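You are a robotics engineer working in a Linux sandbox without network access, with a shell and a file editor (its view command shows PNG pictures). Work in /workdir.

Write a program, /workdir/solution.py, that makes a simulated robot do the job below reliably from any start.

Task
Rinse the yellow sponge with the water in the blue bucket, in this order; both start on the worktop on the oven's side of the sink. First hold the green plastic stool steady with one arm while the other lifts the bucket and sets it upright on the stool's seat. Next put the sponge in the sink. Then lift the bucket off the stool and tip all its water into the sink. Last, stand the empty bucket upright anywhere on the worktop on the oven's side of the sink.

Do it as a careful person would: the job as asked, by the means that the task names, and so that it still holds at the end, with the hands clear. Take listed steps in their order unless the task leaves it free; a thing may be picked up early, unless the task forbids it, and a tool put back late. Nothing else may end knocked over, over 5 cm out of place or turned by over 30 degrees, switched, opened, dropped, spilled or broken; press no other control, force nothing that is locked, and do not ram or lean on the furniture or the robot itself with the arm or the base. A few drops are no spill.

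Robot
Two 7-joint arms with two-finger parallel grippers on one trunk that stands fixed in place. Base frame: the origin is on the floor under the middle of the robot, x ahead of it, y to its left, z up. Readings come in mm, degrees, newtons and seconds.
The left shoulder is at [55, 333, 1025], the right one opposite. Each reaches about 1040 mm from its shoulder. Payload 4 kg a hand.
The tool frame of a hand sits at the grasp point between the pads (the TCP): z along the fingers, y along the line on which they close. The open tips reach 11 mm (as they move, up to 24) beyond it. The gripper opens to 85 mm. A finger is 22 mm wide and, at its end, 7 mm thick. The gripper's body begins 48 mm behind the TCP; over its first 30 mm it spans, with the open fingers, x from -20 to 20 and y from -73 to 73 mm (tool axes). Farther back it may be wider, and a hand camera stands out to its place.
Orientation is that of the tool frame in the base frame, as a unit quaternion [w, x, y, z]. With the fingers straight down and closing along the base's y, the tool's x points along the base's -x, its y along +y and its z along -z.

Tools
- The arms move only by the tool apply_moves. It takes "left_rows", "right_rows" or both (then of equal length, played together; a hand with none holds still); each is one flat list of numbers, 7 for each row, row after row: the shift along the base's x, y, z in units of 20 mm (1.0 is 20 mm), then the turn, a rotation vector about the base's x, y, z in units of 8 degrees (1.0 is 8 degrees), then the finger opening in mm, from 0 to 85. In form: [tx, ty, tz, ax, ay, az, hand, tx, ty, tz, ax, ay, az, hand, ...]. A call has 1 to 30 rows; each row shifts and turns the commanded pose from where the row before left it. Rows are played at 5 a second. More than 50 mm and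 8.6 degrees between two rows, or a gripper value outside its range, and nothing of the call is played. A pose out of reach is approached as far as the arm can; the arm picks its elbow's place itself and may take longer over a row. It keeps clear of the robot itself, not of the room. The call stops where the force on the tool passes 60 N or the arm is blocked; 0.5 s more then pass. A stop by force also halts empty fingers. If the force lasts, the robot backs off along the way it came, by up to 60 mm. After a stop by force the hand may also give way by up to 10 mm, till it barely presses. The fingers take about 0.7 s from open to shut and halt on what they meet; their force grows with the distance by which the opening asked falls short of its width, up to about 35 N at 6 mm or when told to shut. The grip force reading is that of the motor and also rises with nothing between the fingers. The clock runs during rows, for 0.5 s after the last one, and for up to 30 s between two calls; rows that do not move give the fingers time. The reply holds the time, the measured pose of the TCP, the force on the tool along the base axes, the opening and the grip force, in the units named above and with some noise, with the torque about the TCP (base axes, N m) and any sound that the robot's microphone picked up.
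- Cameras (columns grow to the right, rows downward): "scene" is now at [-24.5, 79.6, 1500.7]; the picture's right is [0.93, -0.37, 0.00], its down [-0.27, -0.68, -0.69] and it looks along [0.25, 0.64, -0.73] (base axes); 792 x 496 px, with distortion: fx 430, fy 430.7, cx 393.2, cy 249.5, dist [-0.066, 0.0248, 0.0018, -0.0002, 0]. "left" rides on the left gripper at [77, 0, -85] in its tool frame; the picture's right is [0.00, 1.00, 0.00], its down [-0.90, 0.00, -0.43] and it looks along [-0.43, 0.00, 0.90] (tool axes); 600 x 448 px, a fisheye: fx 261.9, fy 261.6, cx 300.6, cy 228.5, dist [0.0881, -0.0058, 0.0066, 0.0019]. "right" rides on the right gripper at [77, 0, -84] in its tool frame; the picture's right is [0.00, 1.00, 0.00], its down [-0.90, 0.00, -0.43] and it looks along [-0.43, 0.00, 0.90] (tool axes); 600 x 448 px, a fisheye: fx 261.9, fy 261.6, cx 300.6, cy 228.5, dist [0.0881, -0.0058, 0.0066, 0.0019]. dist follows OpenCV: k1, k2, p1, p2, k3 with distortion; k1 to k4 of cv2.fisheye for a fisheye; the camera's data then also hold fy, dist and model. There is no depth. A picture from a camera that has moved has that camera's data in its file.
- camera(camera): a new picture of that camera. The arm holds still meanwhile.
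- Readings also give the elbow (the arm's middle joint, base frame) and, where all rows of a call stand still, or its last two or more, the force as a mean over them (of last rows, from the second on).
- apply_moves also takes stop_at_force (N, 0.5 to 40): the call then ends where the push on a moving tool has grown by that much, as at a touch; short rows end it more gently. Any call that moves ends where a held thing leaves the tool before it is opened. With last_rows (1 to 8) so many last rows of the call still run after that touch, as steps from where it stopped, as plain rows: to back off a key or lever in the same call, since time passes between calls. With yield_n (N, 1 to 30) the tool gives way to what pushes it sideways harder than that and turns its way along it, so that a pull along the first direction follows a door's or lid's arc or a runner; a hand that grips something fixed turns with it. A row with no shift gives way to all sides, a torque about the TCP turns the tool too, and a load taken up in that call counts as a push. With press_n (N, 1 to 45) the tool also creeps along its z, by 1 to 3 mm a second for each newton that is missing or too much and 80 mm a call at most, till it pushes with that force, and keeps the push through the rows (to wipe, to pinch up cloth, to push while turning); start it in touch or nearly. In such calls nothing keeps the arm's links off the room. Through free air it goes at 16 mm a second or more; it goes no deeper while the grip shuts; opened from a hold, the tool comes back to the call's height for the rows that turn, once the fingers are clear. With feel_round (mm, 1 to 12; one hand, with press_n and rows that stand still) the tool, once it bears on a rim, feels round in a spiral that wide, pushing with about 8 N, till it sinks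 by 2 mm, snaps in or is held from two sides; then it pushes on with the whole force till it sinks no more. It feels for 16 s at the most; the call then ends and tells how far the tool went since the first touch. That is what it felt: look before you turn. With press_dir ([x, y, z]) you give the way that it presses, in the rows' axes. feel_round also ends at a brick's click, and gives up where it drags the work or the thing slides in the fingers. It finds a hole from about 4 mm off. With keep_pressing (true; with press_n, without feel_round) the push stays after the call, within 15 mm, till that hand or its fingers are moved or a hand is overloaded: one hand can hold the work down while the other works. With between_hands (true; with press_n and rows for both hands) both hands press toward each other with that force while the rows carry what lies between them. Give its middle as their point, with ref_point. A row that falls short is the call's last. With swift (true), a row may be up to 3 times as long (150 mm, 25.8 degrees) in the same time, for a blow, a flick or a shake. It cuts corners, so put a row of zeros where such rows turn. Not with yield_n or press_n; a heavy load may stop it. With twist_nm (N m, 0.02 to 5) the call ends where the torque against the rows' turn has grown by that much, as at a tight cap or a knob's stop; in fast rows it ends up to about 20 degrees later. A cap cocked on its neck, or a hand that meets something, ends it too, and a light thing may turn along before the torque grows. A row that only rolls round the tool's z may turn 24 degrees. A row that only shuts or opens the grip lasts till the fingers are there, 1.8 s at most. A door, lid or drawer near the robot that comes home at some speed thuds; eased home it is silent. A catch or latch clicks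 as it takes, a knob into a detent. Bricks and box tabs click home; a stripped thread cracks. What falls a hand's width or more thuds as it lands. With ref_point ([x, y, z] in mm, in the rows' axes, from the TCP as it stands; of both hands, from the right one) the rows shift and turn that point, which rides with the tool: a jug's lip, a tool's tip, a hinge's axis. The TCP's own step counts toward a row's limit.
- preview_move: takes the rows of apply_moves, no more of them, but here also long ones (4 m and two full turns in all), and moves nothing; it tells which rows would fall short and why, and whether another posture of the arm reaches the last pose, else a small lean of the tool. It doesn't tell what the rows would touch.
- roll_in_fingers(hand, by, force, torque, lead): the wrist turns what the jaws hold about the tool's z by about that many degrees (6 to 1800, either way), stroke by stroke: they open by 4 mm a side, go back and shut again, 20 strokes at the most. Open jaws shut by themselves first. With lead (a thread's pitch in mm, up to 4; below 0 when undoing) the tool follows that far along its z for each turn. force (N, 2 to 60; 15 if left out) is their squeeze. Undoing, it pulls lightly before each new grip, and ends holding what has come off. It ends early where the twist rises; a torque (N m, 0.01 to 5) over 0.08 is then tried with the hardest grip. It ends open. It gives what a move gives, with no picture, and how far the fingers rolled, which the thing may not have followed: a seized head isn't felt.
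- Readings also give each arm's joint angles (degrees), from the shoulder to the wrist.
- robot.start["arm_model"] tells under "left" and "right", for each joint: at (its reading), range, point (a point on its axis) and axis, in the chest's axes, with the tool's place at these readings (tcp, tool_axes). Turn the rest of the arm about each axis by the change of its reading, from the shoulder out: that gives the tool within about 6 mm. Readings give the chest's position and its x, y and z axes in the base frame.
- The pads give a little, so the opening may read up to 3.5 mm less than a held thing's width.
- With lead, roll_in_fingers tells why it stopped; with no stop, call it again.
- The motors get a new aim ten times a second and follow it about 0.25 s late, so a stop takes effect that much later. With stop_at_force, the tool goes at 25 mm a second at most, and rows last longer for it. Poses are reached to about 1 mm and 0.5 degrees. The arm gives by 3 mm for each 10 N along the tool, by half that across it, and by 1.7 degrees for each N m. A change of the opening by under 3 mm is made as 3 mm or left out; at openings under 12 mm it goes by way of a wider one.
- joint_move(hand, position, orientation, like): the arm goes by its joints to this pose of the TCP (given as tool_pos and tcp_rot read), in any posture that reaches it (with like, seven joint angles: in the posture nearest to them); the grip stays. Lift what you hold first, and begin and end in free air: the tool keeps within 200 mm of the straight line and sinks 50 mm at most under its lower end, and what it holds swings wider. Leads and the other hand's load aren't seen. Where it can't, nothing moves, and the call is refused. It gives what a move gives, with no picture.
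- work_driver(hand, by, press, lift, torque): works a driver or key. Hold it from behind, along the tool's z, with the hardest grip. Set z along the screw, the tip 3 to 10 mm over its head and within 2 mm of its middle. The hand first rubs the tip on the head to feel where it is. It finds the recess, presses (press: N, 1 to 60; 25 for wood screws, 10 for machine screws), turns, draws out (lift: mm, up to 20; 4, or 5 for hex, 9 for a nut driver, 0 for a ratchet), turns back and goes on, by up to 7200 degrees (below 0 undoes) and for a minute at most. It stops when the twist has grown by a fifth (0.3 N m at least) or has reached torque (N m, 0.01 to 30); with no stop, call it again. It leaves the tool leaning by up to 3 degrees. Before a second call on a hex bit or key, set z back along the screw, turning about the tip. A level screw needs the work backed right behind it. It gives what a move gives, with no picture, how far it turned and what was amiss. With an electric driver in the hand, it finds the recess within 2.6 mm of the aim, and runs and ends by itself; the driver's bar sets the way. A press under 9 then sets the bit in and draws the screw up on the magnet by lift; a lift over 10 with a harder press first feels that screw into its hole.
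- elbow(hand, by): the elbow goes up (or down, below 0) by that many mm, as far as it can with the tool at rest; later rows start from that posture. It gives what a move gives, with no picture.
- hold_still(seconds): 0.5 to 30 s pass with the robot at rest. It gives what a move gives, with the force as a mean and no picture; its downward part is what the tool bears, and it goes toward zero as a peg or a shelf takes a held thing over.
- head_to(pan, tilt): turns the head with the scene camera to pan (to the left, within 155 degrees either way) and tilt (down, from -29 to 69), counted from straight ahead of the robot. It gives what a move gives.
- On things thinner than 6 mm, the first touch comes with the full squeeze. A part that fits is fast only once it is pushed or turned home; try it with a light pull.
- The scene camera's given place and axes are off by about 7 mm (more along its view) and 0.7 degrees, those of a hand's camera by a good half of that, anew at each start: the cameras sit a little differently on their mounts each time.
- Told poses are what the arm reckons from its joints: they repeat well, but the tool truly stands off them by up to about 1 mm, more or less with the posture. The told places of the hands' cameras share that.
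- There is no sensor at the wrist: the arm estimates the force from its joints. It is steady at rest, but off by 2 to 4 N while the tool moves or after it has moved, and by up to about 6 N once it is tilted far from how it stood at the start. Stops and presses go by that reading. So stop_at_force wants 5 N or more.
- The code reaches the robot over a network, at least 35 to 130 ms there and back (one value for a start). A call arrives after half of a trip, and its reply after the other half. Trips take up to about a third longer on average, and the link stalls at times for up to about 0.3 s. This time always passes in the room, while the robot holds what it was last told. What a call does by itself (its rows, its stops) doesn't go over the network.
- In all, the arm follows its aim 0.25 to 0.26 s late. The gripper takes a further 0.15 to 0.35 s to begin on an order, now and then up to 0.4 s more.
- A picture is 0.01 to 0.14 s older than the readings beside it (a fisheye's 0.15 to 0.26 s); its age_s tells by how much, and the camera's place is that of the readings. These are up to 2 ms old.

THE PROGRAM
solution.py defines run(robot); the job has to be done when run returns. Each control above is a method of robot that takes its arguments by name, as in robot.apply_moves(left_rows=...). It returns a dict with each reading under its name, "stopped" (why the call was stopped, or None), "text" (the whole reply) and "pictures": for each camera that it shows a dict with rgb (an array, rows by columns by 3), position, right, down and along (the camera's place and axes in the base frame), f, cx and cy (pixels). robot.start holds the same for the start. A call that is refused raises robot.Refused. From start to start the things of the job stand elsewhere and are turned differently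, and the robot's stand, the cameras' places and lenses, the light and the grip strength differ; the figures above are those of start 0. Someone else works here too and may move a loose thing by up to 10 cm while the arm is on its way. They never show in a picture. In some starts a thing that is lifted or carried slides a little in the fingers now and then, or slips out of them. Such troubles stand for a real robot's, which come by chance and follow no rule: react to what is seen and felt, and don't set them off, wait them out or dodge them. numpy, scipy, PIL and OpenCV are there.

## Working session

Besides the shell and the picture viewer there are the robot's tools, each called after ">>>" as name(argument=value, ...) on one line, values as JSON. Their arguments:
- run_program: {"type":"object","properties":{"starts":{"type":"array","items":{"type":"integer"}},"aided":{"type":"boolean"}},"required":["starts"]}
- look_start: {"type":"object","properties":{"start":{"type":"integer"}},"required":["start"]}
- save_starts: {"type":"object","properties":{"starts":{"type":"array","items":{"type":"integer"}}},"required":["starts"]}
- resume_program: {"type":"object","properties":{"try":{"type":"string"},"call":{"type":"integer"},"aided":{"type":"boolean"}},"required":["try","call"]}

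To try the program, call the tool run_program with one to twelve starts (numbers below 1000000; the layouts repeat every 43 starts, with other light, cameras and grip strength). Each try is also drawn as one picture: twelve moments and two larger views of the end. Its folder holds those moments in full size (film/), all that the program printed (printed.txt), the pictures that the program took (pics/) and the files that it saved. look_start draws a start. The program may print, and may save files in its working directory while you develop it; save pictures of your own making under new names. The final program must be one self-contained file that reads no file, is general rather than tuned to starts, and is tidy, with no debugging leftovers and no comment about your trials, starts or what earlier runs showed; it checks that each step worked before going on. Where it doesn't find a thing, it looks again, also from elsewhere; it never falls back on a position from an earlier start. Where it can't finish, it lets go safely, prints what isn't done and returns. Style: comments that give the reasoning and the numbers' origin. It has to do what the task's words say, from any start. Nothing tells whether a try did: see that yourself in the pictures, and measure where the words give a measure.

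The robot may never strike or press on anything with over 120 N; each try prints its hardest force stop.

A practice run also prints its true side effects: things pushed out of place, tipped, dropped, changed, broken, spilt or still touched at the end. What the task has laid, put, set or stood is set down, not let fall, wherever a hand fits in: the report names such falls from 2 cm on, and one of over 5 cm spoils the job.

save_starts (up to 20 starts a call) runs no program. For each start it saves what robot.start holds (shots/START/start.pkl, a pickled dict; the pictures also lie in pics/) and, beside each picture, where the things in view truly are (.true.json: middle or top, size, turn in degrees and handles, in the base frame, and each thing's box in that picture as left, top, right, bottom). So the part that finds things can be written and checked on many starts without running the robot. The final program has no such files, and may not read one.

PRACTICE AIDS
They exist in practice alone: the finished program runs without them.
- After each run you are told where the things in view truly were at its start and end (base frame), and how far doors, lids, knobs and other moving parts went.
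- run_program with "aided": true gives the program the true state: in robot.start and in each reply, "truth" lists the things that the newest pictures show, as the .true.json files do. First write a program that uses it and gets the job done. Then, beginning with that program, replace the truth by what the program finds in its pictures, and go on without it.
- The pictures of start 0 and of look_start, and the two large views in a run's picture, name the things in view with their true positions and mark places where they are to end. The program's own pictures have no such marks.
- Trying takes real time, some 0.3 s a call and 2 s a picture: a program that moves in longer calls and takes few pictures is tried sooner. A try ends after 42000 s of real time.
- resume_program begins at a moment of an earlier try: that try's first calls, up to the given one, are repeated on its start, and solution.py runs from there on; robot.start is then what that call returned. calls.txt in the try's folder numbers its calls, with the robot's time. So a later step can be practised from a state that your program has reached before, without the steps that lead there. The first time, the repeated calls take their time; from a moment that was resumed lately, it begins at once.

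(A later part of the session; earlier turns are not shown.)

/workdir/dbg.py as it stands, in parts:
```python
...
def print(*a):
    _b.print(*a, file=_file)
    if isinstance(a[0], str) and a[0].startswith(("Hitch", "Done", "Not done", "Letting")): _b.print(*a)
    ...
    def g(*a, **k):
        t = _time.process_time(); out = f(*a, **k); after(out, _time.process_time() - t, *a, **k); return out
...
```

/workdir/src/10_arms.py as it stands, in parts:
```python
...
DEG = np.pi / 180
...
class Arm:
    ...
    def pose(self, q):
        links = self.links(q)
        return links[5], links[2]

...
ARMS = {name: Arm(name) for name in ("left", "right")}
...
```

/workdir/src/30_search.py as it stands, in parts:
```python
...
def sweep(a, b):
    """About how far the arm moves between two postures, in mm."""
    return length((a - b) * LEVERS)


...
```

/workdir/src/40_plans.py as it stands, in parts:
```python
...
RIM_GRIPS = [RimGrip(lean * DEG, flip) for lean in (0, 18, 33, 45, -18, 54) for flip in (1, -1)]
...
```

View /tmp/m.png

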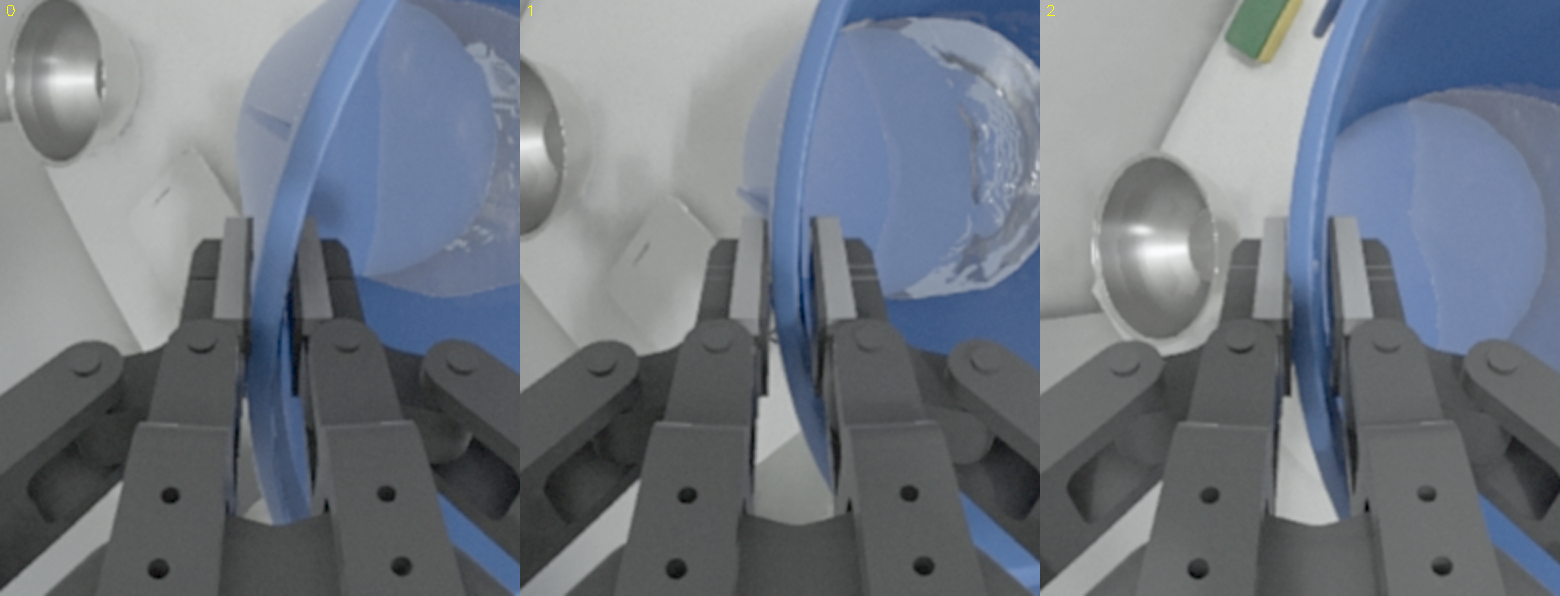

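```bash
cd /workdir && export OMP_NUM_THREADS=1 && python3 - <<'E'
from dev import *
a=ARMS['left']; g=RIM_GRIPS[3]
q0=np.radians([23, 40, 117, 58, -23, 109, 16]); q1=np.radians([34, 18, 69, 58, 7, 102, 1])
print(sweep(q0,q1))
for t in np.linspace(0,1.3,8):
    p,R=a.pose(q0+(q1-q0)*t); B=R@g.axes.T; print(p, 'sway %.1f'%(np.arccos(R[2]@g.level)/DEG), 'side %.1f'%(np.arcsin(B[2,1])/DEG))
E
grep -n -A22 "PLAN pour" runs/023_start53/log.txt | tail -60 | cut -c1-200; grep -n -B32 "Hitch" runs/023_start57/log.txt | head -50 | cut -c1-200
```

```text
568.0242359104329
[ 357.  593. 1281.] sway 2.4 side -0.6
[ 366.  587. 1272.] sway 2.8 side 2.2
[ 378.  578. 1266.] sway 4.4 side 4.1
[ 392.  566. 1263.] sway 5.3 side 5.2
[ 407.  551. 1265.] sway 5.3 side 5.3
[ 423.  532. 1271.] sway 4.3 side 4.3
[ 438.  510. 1282.] sway 2.2 side 2.2
[ 452.  484. 1298.] sway 1.1 side -0.9
43:   PLAN pour 16s left sc 13 rooms [21, 33, 40] scores [19, 26, 40] grip 7
44-   PLAN sponge 0s left sc 3 rooms [26, 39] scores [10, 20] grip (54, [10, 0, 26])
45-   PLAN drag 1s ('left', 40, [-184, 1, 0])
46-   #65 recheck sponge [808, 598] y123 err [-4, -2] [h32 seen 298 stray 0.00 firm 49]
47- 196.5 #66  reach 0  free off [0, 0, -1] F [0.1, 1.4, 0.2] w 85.1 q [-23, 49, -15, 51, -156, -46, 159] | b [493, -89, 582] y-166 t0 sp [812, 600, 926]
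48- 198.5 #67  grip 30 F [-0.6, 0.6, 0.3] w 30.1 q [-23, 49, -15, 51, -156, -46, 159] | b [493, -89, 582] y-166 t0 sp [812, 600, 926]
49- 201.2 #68  reach 1 14 free off [0, -1, 4] F [-1.4, 1.4, 4.4] w 30.1 q [-27, 52, -24, 56, -143, -40, 150] | b [493, -89, 582] y-166 t0 sp [812, 600, 926]
50- 209.2 #69  reach 2 20 free off [2, -1, 3] F [1.9, 2.1, 4.9] w 30.1 q [-39, 30, -22, 98, -140, -19, 142] | b [493, -89, 582] y-166 t0 sp [633, 601, 926]
51- 210.7 #70  reach 3  free off [-3, 0, -3] F [-0.1, 0.9, -0.5] w 30.1 q [-46, 28, -32, 91, -146, -32, 151] | b [493, -89, 582] y-166 t0 sp [628, 600, 926]
52-   #75 sight sponge hand True [623, 599] y123 err [-5, -1] 910.0 [h32 seen 269 stray 0.00 firm 45] [h65 seen 1 stray 0.48 firm 0] [h95 seen 43 stray 0.00 firm 0]
53-   kitchen [890, 228] 314.7 ('err', [-5, 1])
54- 222.2 #75 measured sponge [623, 599] y123 err [-5, -1] | b [493, -89, 582] y-166 t0 sp [628, 600, 926]
55- 222.2 #75 == drag_sponge | b [493, -89, 582] y-166 t0 sp [628, 600, 926]
56-   PLAN sponge 0s left sc 36 rooms [40, 40] scores [40, 38] grip (0, [0, 0, 26])
57-   #79 recheck sponge [631, 597] y123 err [3, -3] [h32 seen 289 stray 0.00 firm 45]
58- 233.3 #80  reach 0  free off [-1, 0, -1] F [-1.1, 0.2, 1.7] w 80.5 q [-25, 49, 2, 35, -2, 96, -98] | b [493, -89, 582] y-166 t0 sp [628, 600, 926]
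59- 237.4 #81  reach 1 14 free off [1, 1, 1] F [-0.1, 0.2, 0.2] w 80.5 q [-24, 50, 3, 50, -2, 81, -98] | b [493, -89, 582] y-166 t0 sp [628, 600, 926]
60- 239.2 #82  grip 44 F [-0.7, 0.3, 4.7] w 46.1 q [-24, 50, 3, 49, -2, 81, -98] | b [493, -89, 582] y-166 t0 sp [630, 601, 926]
61- 240.2 #84 yellow 0.100 F [-0.6, 0.3, 4.7] w 46.1 q [-24, 50, 3, 49, -2, 81, -98] | b [493, -89, 582] y-166 t0 sp [630, 601, 926]
62- 241.9 #85  reach 2  free off [-1, 0, -2] F [-2.4, -0.4, 0.3] w 45.5 q [-24, 48, 3, 40, -2, 92, -98] | b [493, -89, 582] y-166 t0 sp [628, 600, 987]
63- 242.9 #87 yellow 0.095 F [-1.9, 0.4, 0.2] w 45.5 q [-24, 49, 3, 40, -2, 92, -98] | b [493, -89, 582] y-166 t0 sp [628, 601, 986]
64- 253.7 #90  reach 1 14 free off [0, -1, -1] F [-0.9, 0.2, 1.4] w 45.5 q [5, 59, -2, 41, 3, 77, -13] | b [493, -89, 582] y-166 t0 sp [753, 266, 859]
65- 258.7 #91  reach 2 7 free off [2, 0, 0] F [-1.4, 0.1, 6.3] w 46.1 q [5, 66, -2, 46, 3, 64, -13] | b [493, -89, 582] y-166 t0 sp [757, 267, 756]
--
73:   PLAN pour 17s left sc 11 rooms [20, 35, 40] scores [18, 30, 39] grip 7
74- 304.4 #106  STRAYED want [19, 50, -17, 125, 163, 42, -169] F [-2.9, 1.1, -0.4] w 59.9 q [9, 54, -32, 125, 154, 46, -153] | b [493, -89, 582] y-166 t0 sp [757, 267, 756]
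75-   #108 recheck bucket [492, -85] y195 err [-1, 4] 1 [h265 seen 572 stray 0.00 firm 92]
76- 306.4 #109  reach 0  free off [0, 0, 0] F [-1.0, -0.4, -0.1] w 59.9 q [8, 55, -33, 126, 155, 47, -153] | b [493, -89, 582] y-166 t0 st [473, -91] 150 sp [757, 267, 756]
77- 310.3 #110  reach 1 14 free off [0, 1, -1] F [-1.1, 1.8, -0.8] w 59.9 q [6, 72, -36, 123, 160, 59, -148] | b [493, -89, 582] y-166 t0 st [473, -91] 150 sp [757, 267, 756]
78- 312.3 #111  grip 0 F [-0.4, -0.5, 3.3] w 10.8 q [6, 72, -37, 122, 160, 59, -148] | b [493, -85, 583] y-166 t0 st [474, -90] 150 sp [757, 267, 756]
79- 314.1 #112  reach 2  free off [1, 3, -2] F [0.5, 1.9, -1.5] w 10.8 q [27, 63, -36, 116, 130, 62, -135] | b [474, -131, 595] y-170 t7 st [473, -91] 150 sp [757, 267, 756]
80- 316.0 #113  reach 3  free off [3, 0, 8] F [2.4, 6.4, 11.7] w 10.8 q [44, 62, -35, 100, 104, 70, -112] | b [460, -169, 612] y-169 t22 st [473, -91] 150 sp [757, 267, 756]
81- 317.2 #114  reach 4  free off [-1, 2, -11] F [1.3, 3.9, -11.6] w 8.5 q [44, 57, -36, 100, 99, 70, -106] | b [504, -88, 624] y-158 t52 st [473, -91] 150 sp [757, 267, 756]
82- 318.4 #115  weight 11.5 F [-1.8, 0.4, -11.5] w 7.9 q [44, 57, -37, 100, 99, 70, -106] | b [496, -117, 623] y-163 t45 st [473, -91] 150 sp [757, 267, 756]
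83- 318.4 #115 == lift_bucket | b [496, -117, 623] y-163 t45 st [473, -91] 150 sp [757, 267, 756]
84-   carry route 5 stops, rooms min [91, 31, 65] ends [156, 49, 68] [201, 31, 75] 0s
85- 329.8 #120  weight -4.8 F [-0.2, 0.8, 4.8] w 8.5 q [-24, 2, -11, 85, 24, 48, -1] | b [605, 523, 1077] y-129 t41 st [473, -91] 150 sp [757, 267, 756]
86- 333.3 #122  weight 12.3 F [1.0, 0.7, -12.3] w 8.8 q [3, 12, -4, 78, 54, 61, -20] | b [640, 499, 1076] y-125 t48 st [473, -91] 150 sp [757, 267, 756]
87- 336.0 #124  weight 11.4 F [0.8, 1.5, -11.4] w 9.5 q [13, 26, -1, 67, 68, 73, -20] | b [687, 497, 1081] y-120 t57 st [473, -91] 150 sp [757, 267, 756]
88- 338.1 #125  weight 9.9 F [2.2, 1.6, -9.9] w 9.5 q [13, 26, -1, 67, 68, 73, -20] | b [688, 495, 1081] y-120 t57 st [473, -91] 150 sp [757, 267, 756]
89- 340.1 #126  weight 11.4 F [0.5, 1.8, -11.4] w 9.5 q [13, 26, -1, 67, 67, 73, -20] | b [687, 495, 1080] y-120 t56 st [473, -91] 150 sp [757, 267, 756]
90- 342.7 #128  weight 12.5 F [0.8, 1.7, -12.5] w 11.2 q [19, 33, -1, 66, 78, 82, -21] | b [680, 492, 1083] y-110 t66 st [473, -91] 150 sp [757, 267, 756]
91- 344.8 #129  weight 10.5 F [-1.2, 2.2, -10.5] w 11.2 q [19, 33, -1, 66, 78, 82, -21] | b [680, 491, 1083] y-111 t66 st [473, -91] 150 sp [757, 267, 756]
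92- 346.8 #130  weight 11.1 F [0.1, 2.9, -11.1] w 11.2 q [19, 33, -1, 66, 78, 82, -21] | b [680, 491, 1083] y-111 t66 st [473, -91] 150 sp [757, 267, 756]
93- 349.3 #132  weight 12.5 F [-1.1, 1.6, -12.5] w 16.4 q [26, 45, 0, 58, 86, 93, -16] | b [698, 415, 1062] y-116 t62 st [473, -91] 150 sp [757, 267, 756]
94- 351.4 #133  weight 12.1 F [-0.6, 2.7, -12.1] w 16.4 q [26, 45, 0, 58, 86, 93, -16] | b [698, 415, 1062] y-116 t62 st [473, -91] 150 sp [757, 267, 756]
95- 353.4 #134  weight 11.6 F [-0.6, 2.3, -11.6] w 16.4 q [26, 45, 0, 58, 86, 93, -16] | b [698, 415, 1062] y-116 t62 st [473, -91] 150 sp [757, 267, 756]
84- 301.9 #124 == lift_bucket | b [493, 142, 661] y61 t37 st [479, 109] 128 sp [650, 723, 756]
85-   carry route 5 stops, rooms min [136, 62, 37] ends [136, 62, 70] [183, 75, 75] 0s
86-      REFUSED joint_move it found no way there; nothing moved
87- 307.0 #125  STRAYED want [-30, 32, -55, 103, 21, 22, -26] F [-1.0, -2.7, -14.1] w 8.0 q [3, 21, -7, 104, 138, -26, -152] | b [623, 188, 836] y84 t35 st [479, 109] 128 sp [650, 723, 756]
88- 307.0 #125  NOT AT off [57, -216, -264] 21.2 deg T [-0.73, -0.36, 0.01] stopped None | clock: 307.0 F [-1.0, -2.7, -14.1] w 8.0 q [3, 21, -7, 104, 138, -26, -152] | b [623, 188, 836] y84 t35 st [4
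89-   carry route 5 stops, rooms min [65, 75, 39] ends [182, 94, 71] [183, 75, 75] 0s
90-      REFUSED joint_move it found no way there; nothing moved
91- 312.6 #126  STRAYED want [12, 51, -36, 99, 102, 11, -111] F [-1.4, 0.3, -15.4] w 8.5 q [21, 46, -20, 99, 117, 0, -133] | b [577, -60, 665] y71 t38 st [479, 109] 128 sp [650, 723, 756]
92- 312.6 #126  NOT AT off [13, -456, -431] 32.8 deg T [-0.44, 0.55, 0.03] stopped None | clock: 312.6 F [-1.4, 0.3, -15.4] w 8.5 q [21, 46, -20, 99, 117, 0, -133] | b [577, -60, 665] y71 t38 st [479,
93-   carry route 4 stops, rooms min [66, 75, 28] ends [66, 80, 67] [183, 75, 75] 0s
94-      REFUSED joint_move it found no way there; nothing moved
95- 319.0 #127  STRAYED want [-10, 33, -33, 82, 3, 32, -15] F [0.2, -0.8, -14.6] w 8.5 q [26, 30, 26, 84, 130, -42, -157] | b [703, 166, 865] y87 t37 st [479, 109] 128 sp [650, 723, 756]
96- 319.0 #127  NOT AT off [149, -233, -231] 17.2 deg T [-0.33, -0.31, 0.23] stopped None | clock: 319.0 F [0.2, -0.8, -14.6] w 8.5 q [26, 30, 26, 84, 130, -42, -157] | b [703, 166, 865] y87 t37 st [4
97-   carry route 6 stops, rooms min [118, 71, 37] ends [190, 110, 70] [183, 75, 75] 0s
98-      REFUSED joint_move it found no way there; nothing moved
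99- 325.0 #128  STRAYED want [45, 37, 19, 109, 75, -16, -111] F [0.1, -0.9, -16.3] w 8.5 q [36, 36, 6, 108, 71, -9, -104] | b [572, 2, 708] y82 t38 st [479, 109] 128 sp [650, 723, 756]
100- 325.0 #128  NOT AT off [15, -394, -387] 21.1 deg T [-0.76, -0.36, -0.03] stopped None | clock: 325.0 F [0.1, -0.9, -16.3] w 8.5 q [36, 36, 6, 108, 71, -9, -104] | b [572, 2, 708] y82 t38 st [479,
101-   carry route 5 stops, rooms min [119, 71, 48] ends [119, 115, 73] [183, 75, 75] 0s
102- 338.4 #133  weight 14.5 F [0.8, 1.2, -14.5] w 8.0 q [-49, 4, -34, 76, -22, 68, 0] | b [557, 392, 1093] y-258 t39 st [479, 109] 128 sp [650, 723, 756]
103- 341.6 #135  weight 14.4 F [-1.4, -0.9, -14.4] w 8.5 q [-39, 19, -7, 63, -44, 78, 10] | b [629, 453, 1095] y-259 t49 st [479, 109] 128 sp [650, 723, 756]
104- 344.2 #137  weight 14.7 F [-0.4, -1.1, -14.7] w 10.0 q [-43, 37, -4, 45, -59, 85, 6] | b [709, 486, 1094] y-257 t61 st [479, 109] 128 sp [650, 723, 756]
105- 346.3 #138  weight 14.9 F [-1.0, -1.1, -14.9] w 10.0 q [-43, 36, -4, 45, -59, 84, 7] | b [709, 487, 1094] y-257 t60 st [479, 109] 128 sp [650, 723, 756]
106- 348.8 #140  weight 16.4 F [0.6, 0.1, -16.4] w 13.2 q [-48, 41, -4, 50, -71, 86, 10] | b [708, 500, 1088] y-256 t68 st [479, 109] 128 sp [650, 723, 756]
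107- 350.9 #141  weight 15.6 F [0.3, -0.8, -15.6] w 13.2 q [-48, 41, -4, 49, -71, 87, 9] | b [709, 500, 1090] y-256 t68 st [479, 109] 128 sp [650, 723, 756]
108- 352.9 #142  weight 16.3 F [-0.9, -0.6, -16.3] w 13.2 q [-48, 41, -4, 49, -71, 87, 9] | b [709, 500, 1091] y-256 t68 st [479, 109] 128 sp [650, 723, 756]
109- 355.4 #144  weight 14.8 F [-2.1, -0.7, -14.8] w 21.5 q [-53, 50, -1, 47, -83, 94, 10] | b [692, 570, 1062] y-255 t65 st [479, 109] 128 sp [650, 723, 756]
110- 357.4 #145  weight 13.9 F [0.0, -0.6, -13.9] w 21.5 q [-53, 50, -1, 47, -84, 94, 10] | b [693, 569, 1065] y-255 t65 st [479, 109] 128 sp [650, 723, 756]
111- 359.5 #146  weight 14.7 F [-0.5, -0.5, -14.7] w 21.5 q [-53, 50, -1, 47, -84, 94, 10] | b [694, 569, 1066] y-255 t65 st [479, 109] 128 sp [650, 723, 756]
112-      REFUSED joint_move it found no way there; nothing moved
113- 364.0 #148  weight 15.7 F [-0.1, -0.1, -15.7] w 26.8 q [-61, 67, -7, 25, -92, 99, -4] | b [669, 676, 1059] y-253 t66 st [479, 109] 128 sp [650, 723, 756]
114- 366.1 #149  weight 15.7 F [-0.2, 0.0, -15.7] w 26.8 q [-61, 67, -7, 25, -92, 99, -4] | b [669, 676, 1059] y-253 t66 st [479, 109] 128 sp [650, 723, 756]
115-      #154 joint_move STOPPED stopped (left hand): the held thing left the tool; the commanded pose is now the measured one ['heard: thud', 'stopped (left hand): the held thing left the tool; the 
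116:Hitch: the left arm was stopped on its way.
117- 377.3 #156  weight 1.7 F [-2.8, 0.3, -1.7] w 0.0 q [-45, 10, -23, 71, -30, 72, 4] | b [440, 25, 568] y62 t83 st [479, 109] 128 sp [650, 723, 756]
118- 379.3 #157 == let_go | b [439, 26, 568] y62 t83 st [479, 109] 128 sp [650, 723, 756]
119-   #160 sight bucket hand False None 450.0 [h265 seen 141 stray 0.00 firm 42]
120-   #163 sight bucket head True [394, 23] y-78 err [-45, -3] -140 450.0 [h265 seen 275 stray 0.00 firm 54]
121-   #166 sight bucket hand True [429, 19] y-78 err [-10, -7] -140 450.0 [h265 seen 266 stray 0.00 firm 26]
122-   heading 0 lead 0.0
123- 390.4 #166 measured bucket [429, 19] y0 err [-10, -7] -62 | b [439, 26, 568] y62 t83 st [479, 109] 128
124-   PLAN pour 11s left sc 23 rooms [40, 40, 40] scores [38, 31, 39] grip 4
125-   #172 recheck bucket [402, 29] y0 err [-37, 3] -62 [h265 seen 157 stray 0.00 firm 25]
126:Hitch: the bucket does not show where it was.
127- 416.5 #173 == let_go | b [439, 26, 568] y62 t83 st [479, 109] 128
128-   #177 sight bucket hand True [428, 20] y0 err [-11, -6] -62 450.0 [h265 seen 237 stray 0.00 firm 40]
129-   heading 0 lead 0.0
130- 421.6 #177 measured bucket [428, 20] y0 err [-11, -6] -62 | b [439, 26, 568] y62 t83 st [479, 109] 128
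131-   PLAN pour 12s left sc 22 rooms [40, 38, 40] scores [39, 31, 40] grip 4
132-   #181 recheck bucket [411, 32] y0 err [-28, 6] -62 [h265 seen 250 stray 0.00 firm 51]
133- 441.1 #182  reach 0  free off [0, 0, 0] F [-1.7, 0.0, 0.4] w 60.0 q [-6, 46, -20, 120, -26, 36, 156] | b [439, 26, 568] y62 t83 st [479, 109] 128
```

```bash
cd /workdir && ls && wc -l src/*.py && cat build.sh
```

```text
aided.py
build.sh
dbg.py
dev.py
e1.py
e2.py
e3.py
e4.py
e5.py
e6.py
ed.py
geo.py
kin.py
mkset.py
mont.py
ov.py
pics
rect.py
runs
set
shots
solution.py
src
start0
t1.py
t10.py
t11.py
t12.py
t13.py
t14.py
t15.py
t16.py
t17.py
t18.py
t19.py
t2.py
t20.py
t21.py
t22.py
t23.py
t24.py
t25.py
t26.py
t27.py
t28.py
t29.py
t3.py
t30.py
t31.py
t32.py
t33.py
t34.py
t35.py
t36.py
t37.py
t38.py
t39.py
t4.py
t5.py
t6.py
t7.py
t8.py
t9.py
tab.py
tab2.py
v
x1.py
x2.py
x3.py
x4.py
x5.py
x6.py
x7.py
xbase.py
xlib.py
   209 src/10_arms.py
   249 src/20_room.py
   172 src/30_search.py
   506 src/40_plans.py
   148 src/50_body.py
   356 src/60_sight.py
   144 src/65_eyes.py
   345 src/70_job.py
  2129 total
#!/bin/bash
cd /workdir
if [ "$1" = final ]; then cat src/*.py > solution.py; else cat src/*.py dbg.py > solution.py; fi
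python3 -c "import ast;ast.parse(open('solution.py').read())" && wc -l solution.py
```

```bash
cd /workdir && cat src/70_job.py
```

```text
# ----------------------------------------------------------------------------
# The job. Every step begins by looking, so that it can be tried again from
# whatever state a hitch has left.
# ----------------------------------------------------------------------------
def best_of(options, what):
    """The first of the options, which come best first."""
    for option in options:
        return option
    raise Hitch(f"no way was found to {what}")


class Job:
    TRIES = 5
    GUARD = 14      # N: well over the 6 N by which the force estimate may stray
    NUDGE = 25      # mm by which a stroke may be shifted without planning anew; it has up to 40 of room

    def __init__(self, robot):
        self.body = Body(robot)
        self.scene, self.eyes = self.body.scene, Eyes(self.body)
        self.ways_out = {}      # for an arm at a thing: its stroke, the stages that lead away, the opening
        self.carried = None     # the arm and the grip that hold the bucket
        self.doubted = {}       # the measured places of things that the last look did not bear out
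        self.stool_home = None  # where the stool stood, if it had to be drawn aside
        self.relayed = self.poured = False

    def work(self):
        steps = [("find the sink", self.eyes.survey),
                 ("set the bucket on the held stool", self.bucket_to_stool),
                 ("put the sponge in the sink", self.sponge_to_sink),
                 ("tip the water into the sink and stand the bucket on the worktop", self.empty_bucket),
                 ("leave the stool where it stood", self.stool_back)]
        for index, (_, step) in enumerate(steps):
            if not self.persist(step):
                print("Not done: " + "; ".join(text for text, _ in steps[index:]) + ".")
                return
        print("Done.")

    def persist(self, step):
        """Try a step till it works, with the hands free after each try; tells whether it did."""
        for _ in range(self.TRIES):
            try:
                step()
                return True
            except (Hitch, self.body.robot.Refused) as hitch:
                print(f"Hitch: {hitch}.")
            try:
                self.let_go()
            except (Hitch, self.body.robot.Refused) as hitch:
                print(f"Letting go is not safe: {hitch}.")
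                break
        return False

    # --- Going to things and leaving them ---
    def approach(self, arm, stroke, name, opening):
        """Go to the start of a stroke and look again; gives the stroke fitted to where the thing is now."""
        space, view = Mover(self.scene, arm, 85).swept(stroke.q), None
        if other_arm(arm) not in self.ways_out:
            self.body.make_way(other_arm(arm), space)
        self.body.grip(arm, opening)
        if not self.body.travel_empty(arm, stroke.q[0]):
            raise Hitch(f"no route leads to the {name}")
        if name == "stool":     # this hand would see it only from the side, so the other one looks from above
            view = self.eyes.look_closely(name, self.eyes.targets(name)[0], [other_arm(arm)], reserved=space)
        before, now = getattr(self.scene, name), self.eyes.recheck(name, view or self.eyes.take(arm.name))
        fitted = now and stroke._replace(p=now.to_base(before.to_local(stroke.p)),
                                         R=rot_z(now.yaw - before.yaw) @ stroke.R)
        if now and length(fitted.p[1] - stroke.p[1]) < self.NUDGE and abs(now.yaw - before.yaw) < 12 * DEG:
            if name != "stool":     # two looks at the stool differ by about as much as either is off
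                stroke = fitted
                self.body.reach(arm, stroke, 0)
        elif name not in self.doubted or self.doubted[name].gap(before) > 15:
            # Two measurements that agree count for more than this partial view.
            self.doubted[name] = before
            if now and now.gap(before) < 150:
                self.scene.put(name, now, self.scene.height(name))
            raise Hitch(f"the {name} does not show where it was")
        self.ways_out[arm] = stroke, [0], opening
        return stroke

    def withdraw(self, arm):
        stroke, stages, opening = self.ways_out.pop(arm)
        self.body.grip(arm, opening)
        for stage in stages:
            self.body.reach(arm, stroke, stage)
        self.body.grip(arm, 85)

    def let_go(self):
        """Stand the bucket down if it is still in the hand, then take both hands away."""
        if self.carried and self.holds_bucket():
            self.stand_bucket_somewhere()
        for arm in list(self.ways_out)[::-1]:
            self.withdraw(arm)
        for arm in ARMS.values():
            self.body.grip(arm, 85)

    # --- The bucket ---
    def holds_bucket(self):
        """The pinched wall reads 6 mm or more. If it has gone, it is taken to stand where it was let fall."""
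        arm, grip = self.carried
        self.body.weight(arm)
        if self.body.width(arm) > 2.5:
            return True
        p, R = self.body.pose(arm)
        self.carried, self.scene.bucket = None, grip.standing(p, R)
        self.ways_out[arm] = Stroke(0, 0, [self.scene.q[arm.name]], [p + 30 * UP], [R]), [], 85
        return False

    def lift_bucket(self, chain):
        arm, body = chain.arm, self.body
        stroke = self.approach(arm, chain.strokes[0], "bucket", 60)
        if not body.reach(arm, stroke, 1, guard=self.GUARD) and length(body.pose(arm)[0] - stroke.p[1]) > 5:
            raise Hitch("the fingers met the bucket's rim")
        if not 2.5 < body.grip(arm, 0) < 30:        # wall alone 6 to 14 mm, with the bail's wire up to 25
            raise Hitch("the jaws are not on the bucket's wall")
        del self.ways_out[arm]
        self.carried = arm, chain.grip
        free = all(body.reach(arm, stroke, stage) for stage in (2, 3, 4))
        if not (self.holds_bucket() and free):
            raise Hitch("the bucket did not come up")

    def set_bucket_down(self, stroke, z, route=None):
        """Put the far edge of its foot down and roll it upright, by feel: it may have slid in the jaws."""
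        (arm, grip), body = self.carried, self.body
        if not body.travel(grip.carrier(self.scene, arm), stroke.q[-1], route):
            raise Hitch("no route leads to the bucket's place")
        if not self.holds_bucket():
            raise Hitch("the bucket slipped out")
        body.reach(arm, stroke, 3, -12 * UP, guard=7)
        extra = np.clip(body.pose(arm)[0][2] - stroke.p[3][2], 0, 35)
        for stage, share in ((2, 2), (1, 1)):       # having slid, it also hangs steeper and needs a higher arc
            while not body.reach(arm, stroke, stage, share * extra * UP, guard=18):
                extra += 6
                if extra > 70 or not self.holds_bucket():
                    raise Hitch("the bucket jammed or slipped out as it was rolled upright")
        for _ in range(5):      # till the hand sinks no more: then the whole foot bears
            height = body.pose(arm)[0][2]
            if body.reach(arm, stroke, 1, -8 * UP, guard=self.GUARD) or height - body.pose(arm)[0][2] < 3:
                break
        self.carried = None
        self.scene.put("bucket", grip.standing(*body.pose(arm)), z)
        self.ways_out[arm] = stroke, [0], 60
        self.withdraw(arm)

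    def stand_bucket_somewhere(self):
        """On the worktop if the arm can get there as it holds the bucket, else on the stool."""
        arm, grip = self.carried
        now = self.scene.q[arm.name]
        for family, z in ((worktop_landings, WORKTOP_Z), (seat_landings, SEAT_Z)):
            for stroke in sorted(family(self.scene, arm, grip, np.sign(now[5])),
                                 key=lambda stroke: 0.01 * sweep(stroke.q[-1], now) - stroke.score)[:4]:
                route = find_route(grip.carrier(self.scene, arm), now, stroke.q[-1])
                if route:
                    return self.set_bucket_down(stroke, z, route)
        raise Hitch("no place for the bucket is within reach")

    def confirm_bucket(self, z, where):
        self.eyes.measure("bucket")
        if self.scene.bucket_z != z:
            raise Hitch(f"the bucket does not stand on the {where}")

    # --- First: hold the stool, and set the bucket on it ---
    def take_leg(self, arm, stroke):
        stroke = self.approach(arm, stroke, "stool", 85)
        if not (self.body.reach(arm, stroke, 2, guard=self.GUARD) and 35 < self.body.grip(arm, 0) < 62):
            raise Hitch("the jaws are not on the stool's leg")      # which is 51 mm wide there

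    def hold_stool(self, hold):
        arm, body = hold.arm, self.body
        if not hold.pressing:
            return self.take_leg(arm, hold.stroke)
        stroke = self.approach(arm, hold.stroke, "stool", 0)
        if body.reach(arm, stroke, -1, guard=8) and body.reach(arm, stroke, -1, -20 * UP, guard=8):
            raise Hitch("the fingertips did not meet the seat")
        body.rows(arm, np.zeros((10, 6)), press_n=12, press_dir=[0, 0, -1], keep_pressing=True)
        if body.weight(arm) > -6:
            raise Hitch("the fingertips do not bear on the seat")

    def draw_stool(self, draw):
        """It slides at 2 N, but its feet may catch. Wherever it stops, the fingers leave the leg straight back."""
        arm, stroke = draw.arm, draw.stroke
        self.stool_home = self.stool_home or self.scene.stool
        self.take_leg(arm, stroke)
        any(self.body.reach(arm, stroke, 3, guard=20) for _ in range(3))
        p = self.body.pose(arm)[0]
        left_over = p - stroke.p[3]
        self.scene.stool = Place(*(self.scene.stool.origin + p - stroke.p[2])[:2], self.scene.stool.yaw)
        self.ways_out[arm] = stroke._replace(p=stroke.p + left_over), [5], 85
        self.withdraw(arm)
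        self.eyes.measure("stool")

    def relay_bucket(self):
        self.relayed = True
        self.eyes.measure("sponge")     # so as not to stand the bucket on it
        chain, routes = best_of(bucket_relays(self.scene), "bring the bucket within the other arm's reach")
        self.body.make_way(other_arm(chain.arm), chain_space(self.scene, chain, routes))
        self.lift_bucket(chain)
        self.set_bucket_down(chain.strokes[1], WORKTOP_Z, routes[0])
        self.confirm_bucket(WORKTOP_Z, "worktop")

    def workable_hold(self):
        """The best way to hold the stool. Only if there is no safe one, the stool or the bucket is moved first."""
        for attempt in range(4):
            holds = stool_holds(self.scene)
            if attempt == 3 or (holds and holds[0].ease > 0):
                break
            draw = next(easing_draws(self.scene), None)
            if draw:
                self.draw_stool(draw)
            elif holds or self.relayed:
                break
            else:
                self.relay_bucket()
        return best_of(holds, "hold the stool and bring the bucket")

    def bucket_to_stool(self):
        self.eyes.measure("bucket")
        if self.scene.bucket_z == SEAT_Z:
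            return
        self.eyes.measure("stool")
        hold = self.workable_hold()
        self.hold_stool(hold)
        chain, routes = next(routed(self.scene, [hold.chain]), None) or best_of(
            routed(self.scene, stool_chains(self.scene, hold.chain.arm)), "bring the bucket")
        self.lift_bucket(chain)
        self.set_bucket_down(chain.strokes[1], SEAT_Z, routes[0])
        self.withdraw(hold.arm)
        self.confirm_bucket(SEAT_Z, "stool")

    # --- Next: the sponge ---
    def drag_sponge(self):
        drag = best_of(sponge_drags(self.scene), "reach the sponge")
        arm, body = drag.arm, self.body
        stroke = self.approach(arm, drag.stroke, "sponge", 85)      # half-shut jaws would hide it
        self.ways_out[arm] = stroke, [0], DRAG_OPENING
        body.grip(arm, DRAG_OPENING)
        if not body.reach(arm, stroke, 1, guard=self.GUARD):        # the dent takes 5 N
            raise Hitch("the fingertips met something firmer than the sponge")
        self.ways_out[arm] = stroke, [3], DRAG_OPENING
        body.reach(arm, stroke, 2, (body.pose(arm)[0][2] - stroke.p[1][2]) * UP, guard=20)
        self.scene.sponge = Place(*(self.scene.sponge.origin + stroke.p[2] - stroke.p[1])[:2], self.scene.sponge.yaw)
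        self.withdraw(arm)
        self.eyes.measure("sponge")

    def sponge_to_sink(self):
        scene, body = self.scene, self.body
        self.eyes.measure("sponge")
        if scene.sponge_z == SINK_FLOOR_Z:
            return
        pour = best_of(pour_chains(scene), "pour")
        aim = stream_point(pour.grip, pour.strokes[1])
        for drags in range(4):
            chains = sponge_chains(scene, aim)
            if (chains and chains[0].score > 5) or drags == 3:
                break
            self.drag_sponge()
        chain, routes = best_of(routed(scene, chains, alone=True), "carry the sponge")
        arm, grip, landing = chain.arm, chain.grip, chain.strokes[1]
        body.make_way(other_arm(arm), chain_space(scene, chain, routes))
        pick = self.approach(arm, chain.strokes[0], "sponge", grip.OPENING)
        if not body.reach(arm, pick, 1, guard=self.GUARD):
            raise Hitch("the fingers met the sponge's top")
        body.grip(arm, grip.squeeze)
        in_hand = self.eyes.sponge_share(arm)
        body.reach(arm, pick, 2)
        # Left lying, it would shrink to a third in the hand's picture.
        if self.eyes.sponge_share(arm) <= 0.5 * in_hand:
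            raise Hitch("the sponge did not come up")
        self.ways_out[arm] = pick, [], grip.OPENING
        if not body.travel(grip.carrier(scene, arm), landing.q[0], routes[0]):
            body.reach(arm, pick, 1, guard=8)
            raise Hitch("no route leads to the sink")
        self.ways_out[arm] = landing, [1, 0], grip.OPENING
        if body.reach(arm, landing, 1, guard=self.GUARD):
            body.reach(arm, landing, 2, -3 * UP, guard=7)
        self.withdraw(arm)
        scene.put("sponge", Place(*landing.p[2][:2]), SINK_FLOOR_Z)
        self.eyes.measure("sponge")
        if scene.sponge_z != SINK_FLOOR_Z:
            raise Hitch("the sponge is not in the sink")

    # --- Then: tip the water over it, and stand the bucket on the worktop ---
    def tip_to(self, stroke, stage):
        """Go on to a stage of the pour and wait till the bucket gets no lighter; tells whether it got there.

        The wrist is near its strength: it may lag, and so stop the move, till some water has run.
        """
        arm, body = self.carried[0], self.body
        for _ in range(2):
            free, weights = body.swing(arm, stroke.q[stage]), [np.inf, body.weight(arm)]
            while stage in POUR_WET and weights[-2] - weights[-1] > 0.15 and len(weights) < 20:
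                weights.append(body.weight(arm, 2.5))
            if free:
                break
        return free

    def pour(self, stroke, route):
        (arm, grip), body = self.carried, self.body
        if not body.travel(grip.carrier(self.scene, arm), stroke.q[0], route):
            raise Hitch("no route leads to the sink")
        if not self.holds_bucket():
            raise Hitch("the bucket slipped out")
        widest = body.width(arm) + 6        # pried jaws widen by 0.5 mm for each degree that the bucket lags
        for stage in range(1, len(stroke.q)):
            if not (self.tip_to(stroke, stage) and body.width(arm) < widest):
                break
        else:
            self.poured = body.is_at(arm, stroke.p[-1], stroke.R[-1])
        for earlier in range(stage - 1, -1, -1):
            if earlier not in POUR_PROPPED:
                body.move_joints(arm, stroke.q[earlier])
        if not self.poured:
            raise Hitch("the bucket was not emptied")

    def empty_bucket(self):
        scene = self.scene
        self.eyes.measure("bucket")
        if not (self.poured and scene.bucket_z == WORKTOP_Z):
            chain, routes = best_of(routed(scene, pour_chains(scene, scene.sponge.origin), alone=True), "pour")
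            self.body.make_way(other_arm(chain.arm), chain_space(scene, chain, routes))
            self.lift_bucket(chain)
            self.pour(chain.strokes[1], routes[0])
            self.set_bucket_down(chain.strokes[2], WORKTOP_Z, routes[1])
            self.confirm_bucket(WORKTOP_Z, "worktop")

    def stool_back(self):
        """If it was drawn aside. With the errors of two looks, 25 mm and 12 degrees stay inside 50 and 30."""
        scene, home = self.scene, self.stool_home
        if home is None:
            return
        self.eyes.measure("stool")
        for attempt in range(4):
            askew = wrap(home.yaw - scene.stool.yaw, np.pi / 2)
            if scene.stool.gap(home) < 25 and abs(askew) < 12 * DEG:
                return
            if attempt == 3:
                raise Hitch("the stool is not back in its place")
            # Aim 8 mm further from the cupboards, which it may have touched.
            aim = Place(*(home.origin - 8 * scene.kitchen.axes[:, 1])[:2], scene.stool.yaw + askew)
            self.draw_stool(best_of(stool_draws(scene, aim), "put the stool back"))


def run(robot):
    Job(robot).work()
```

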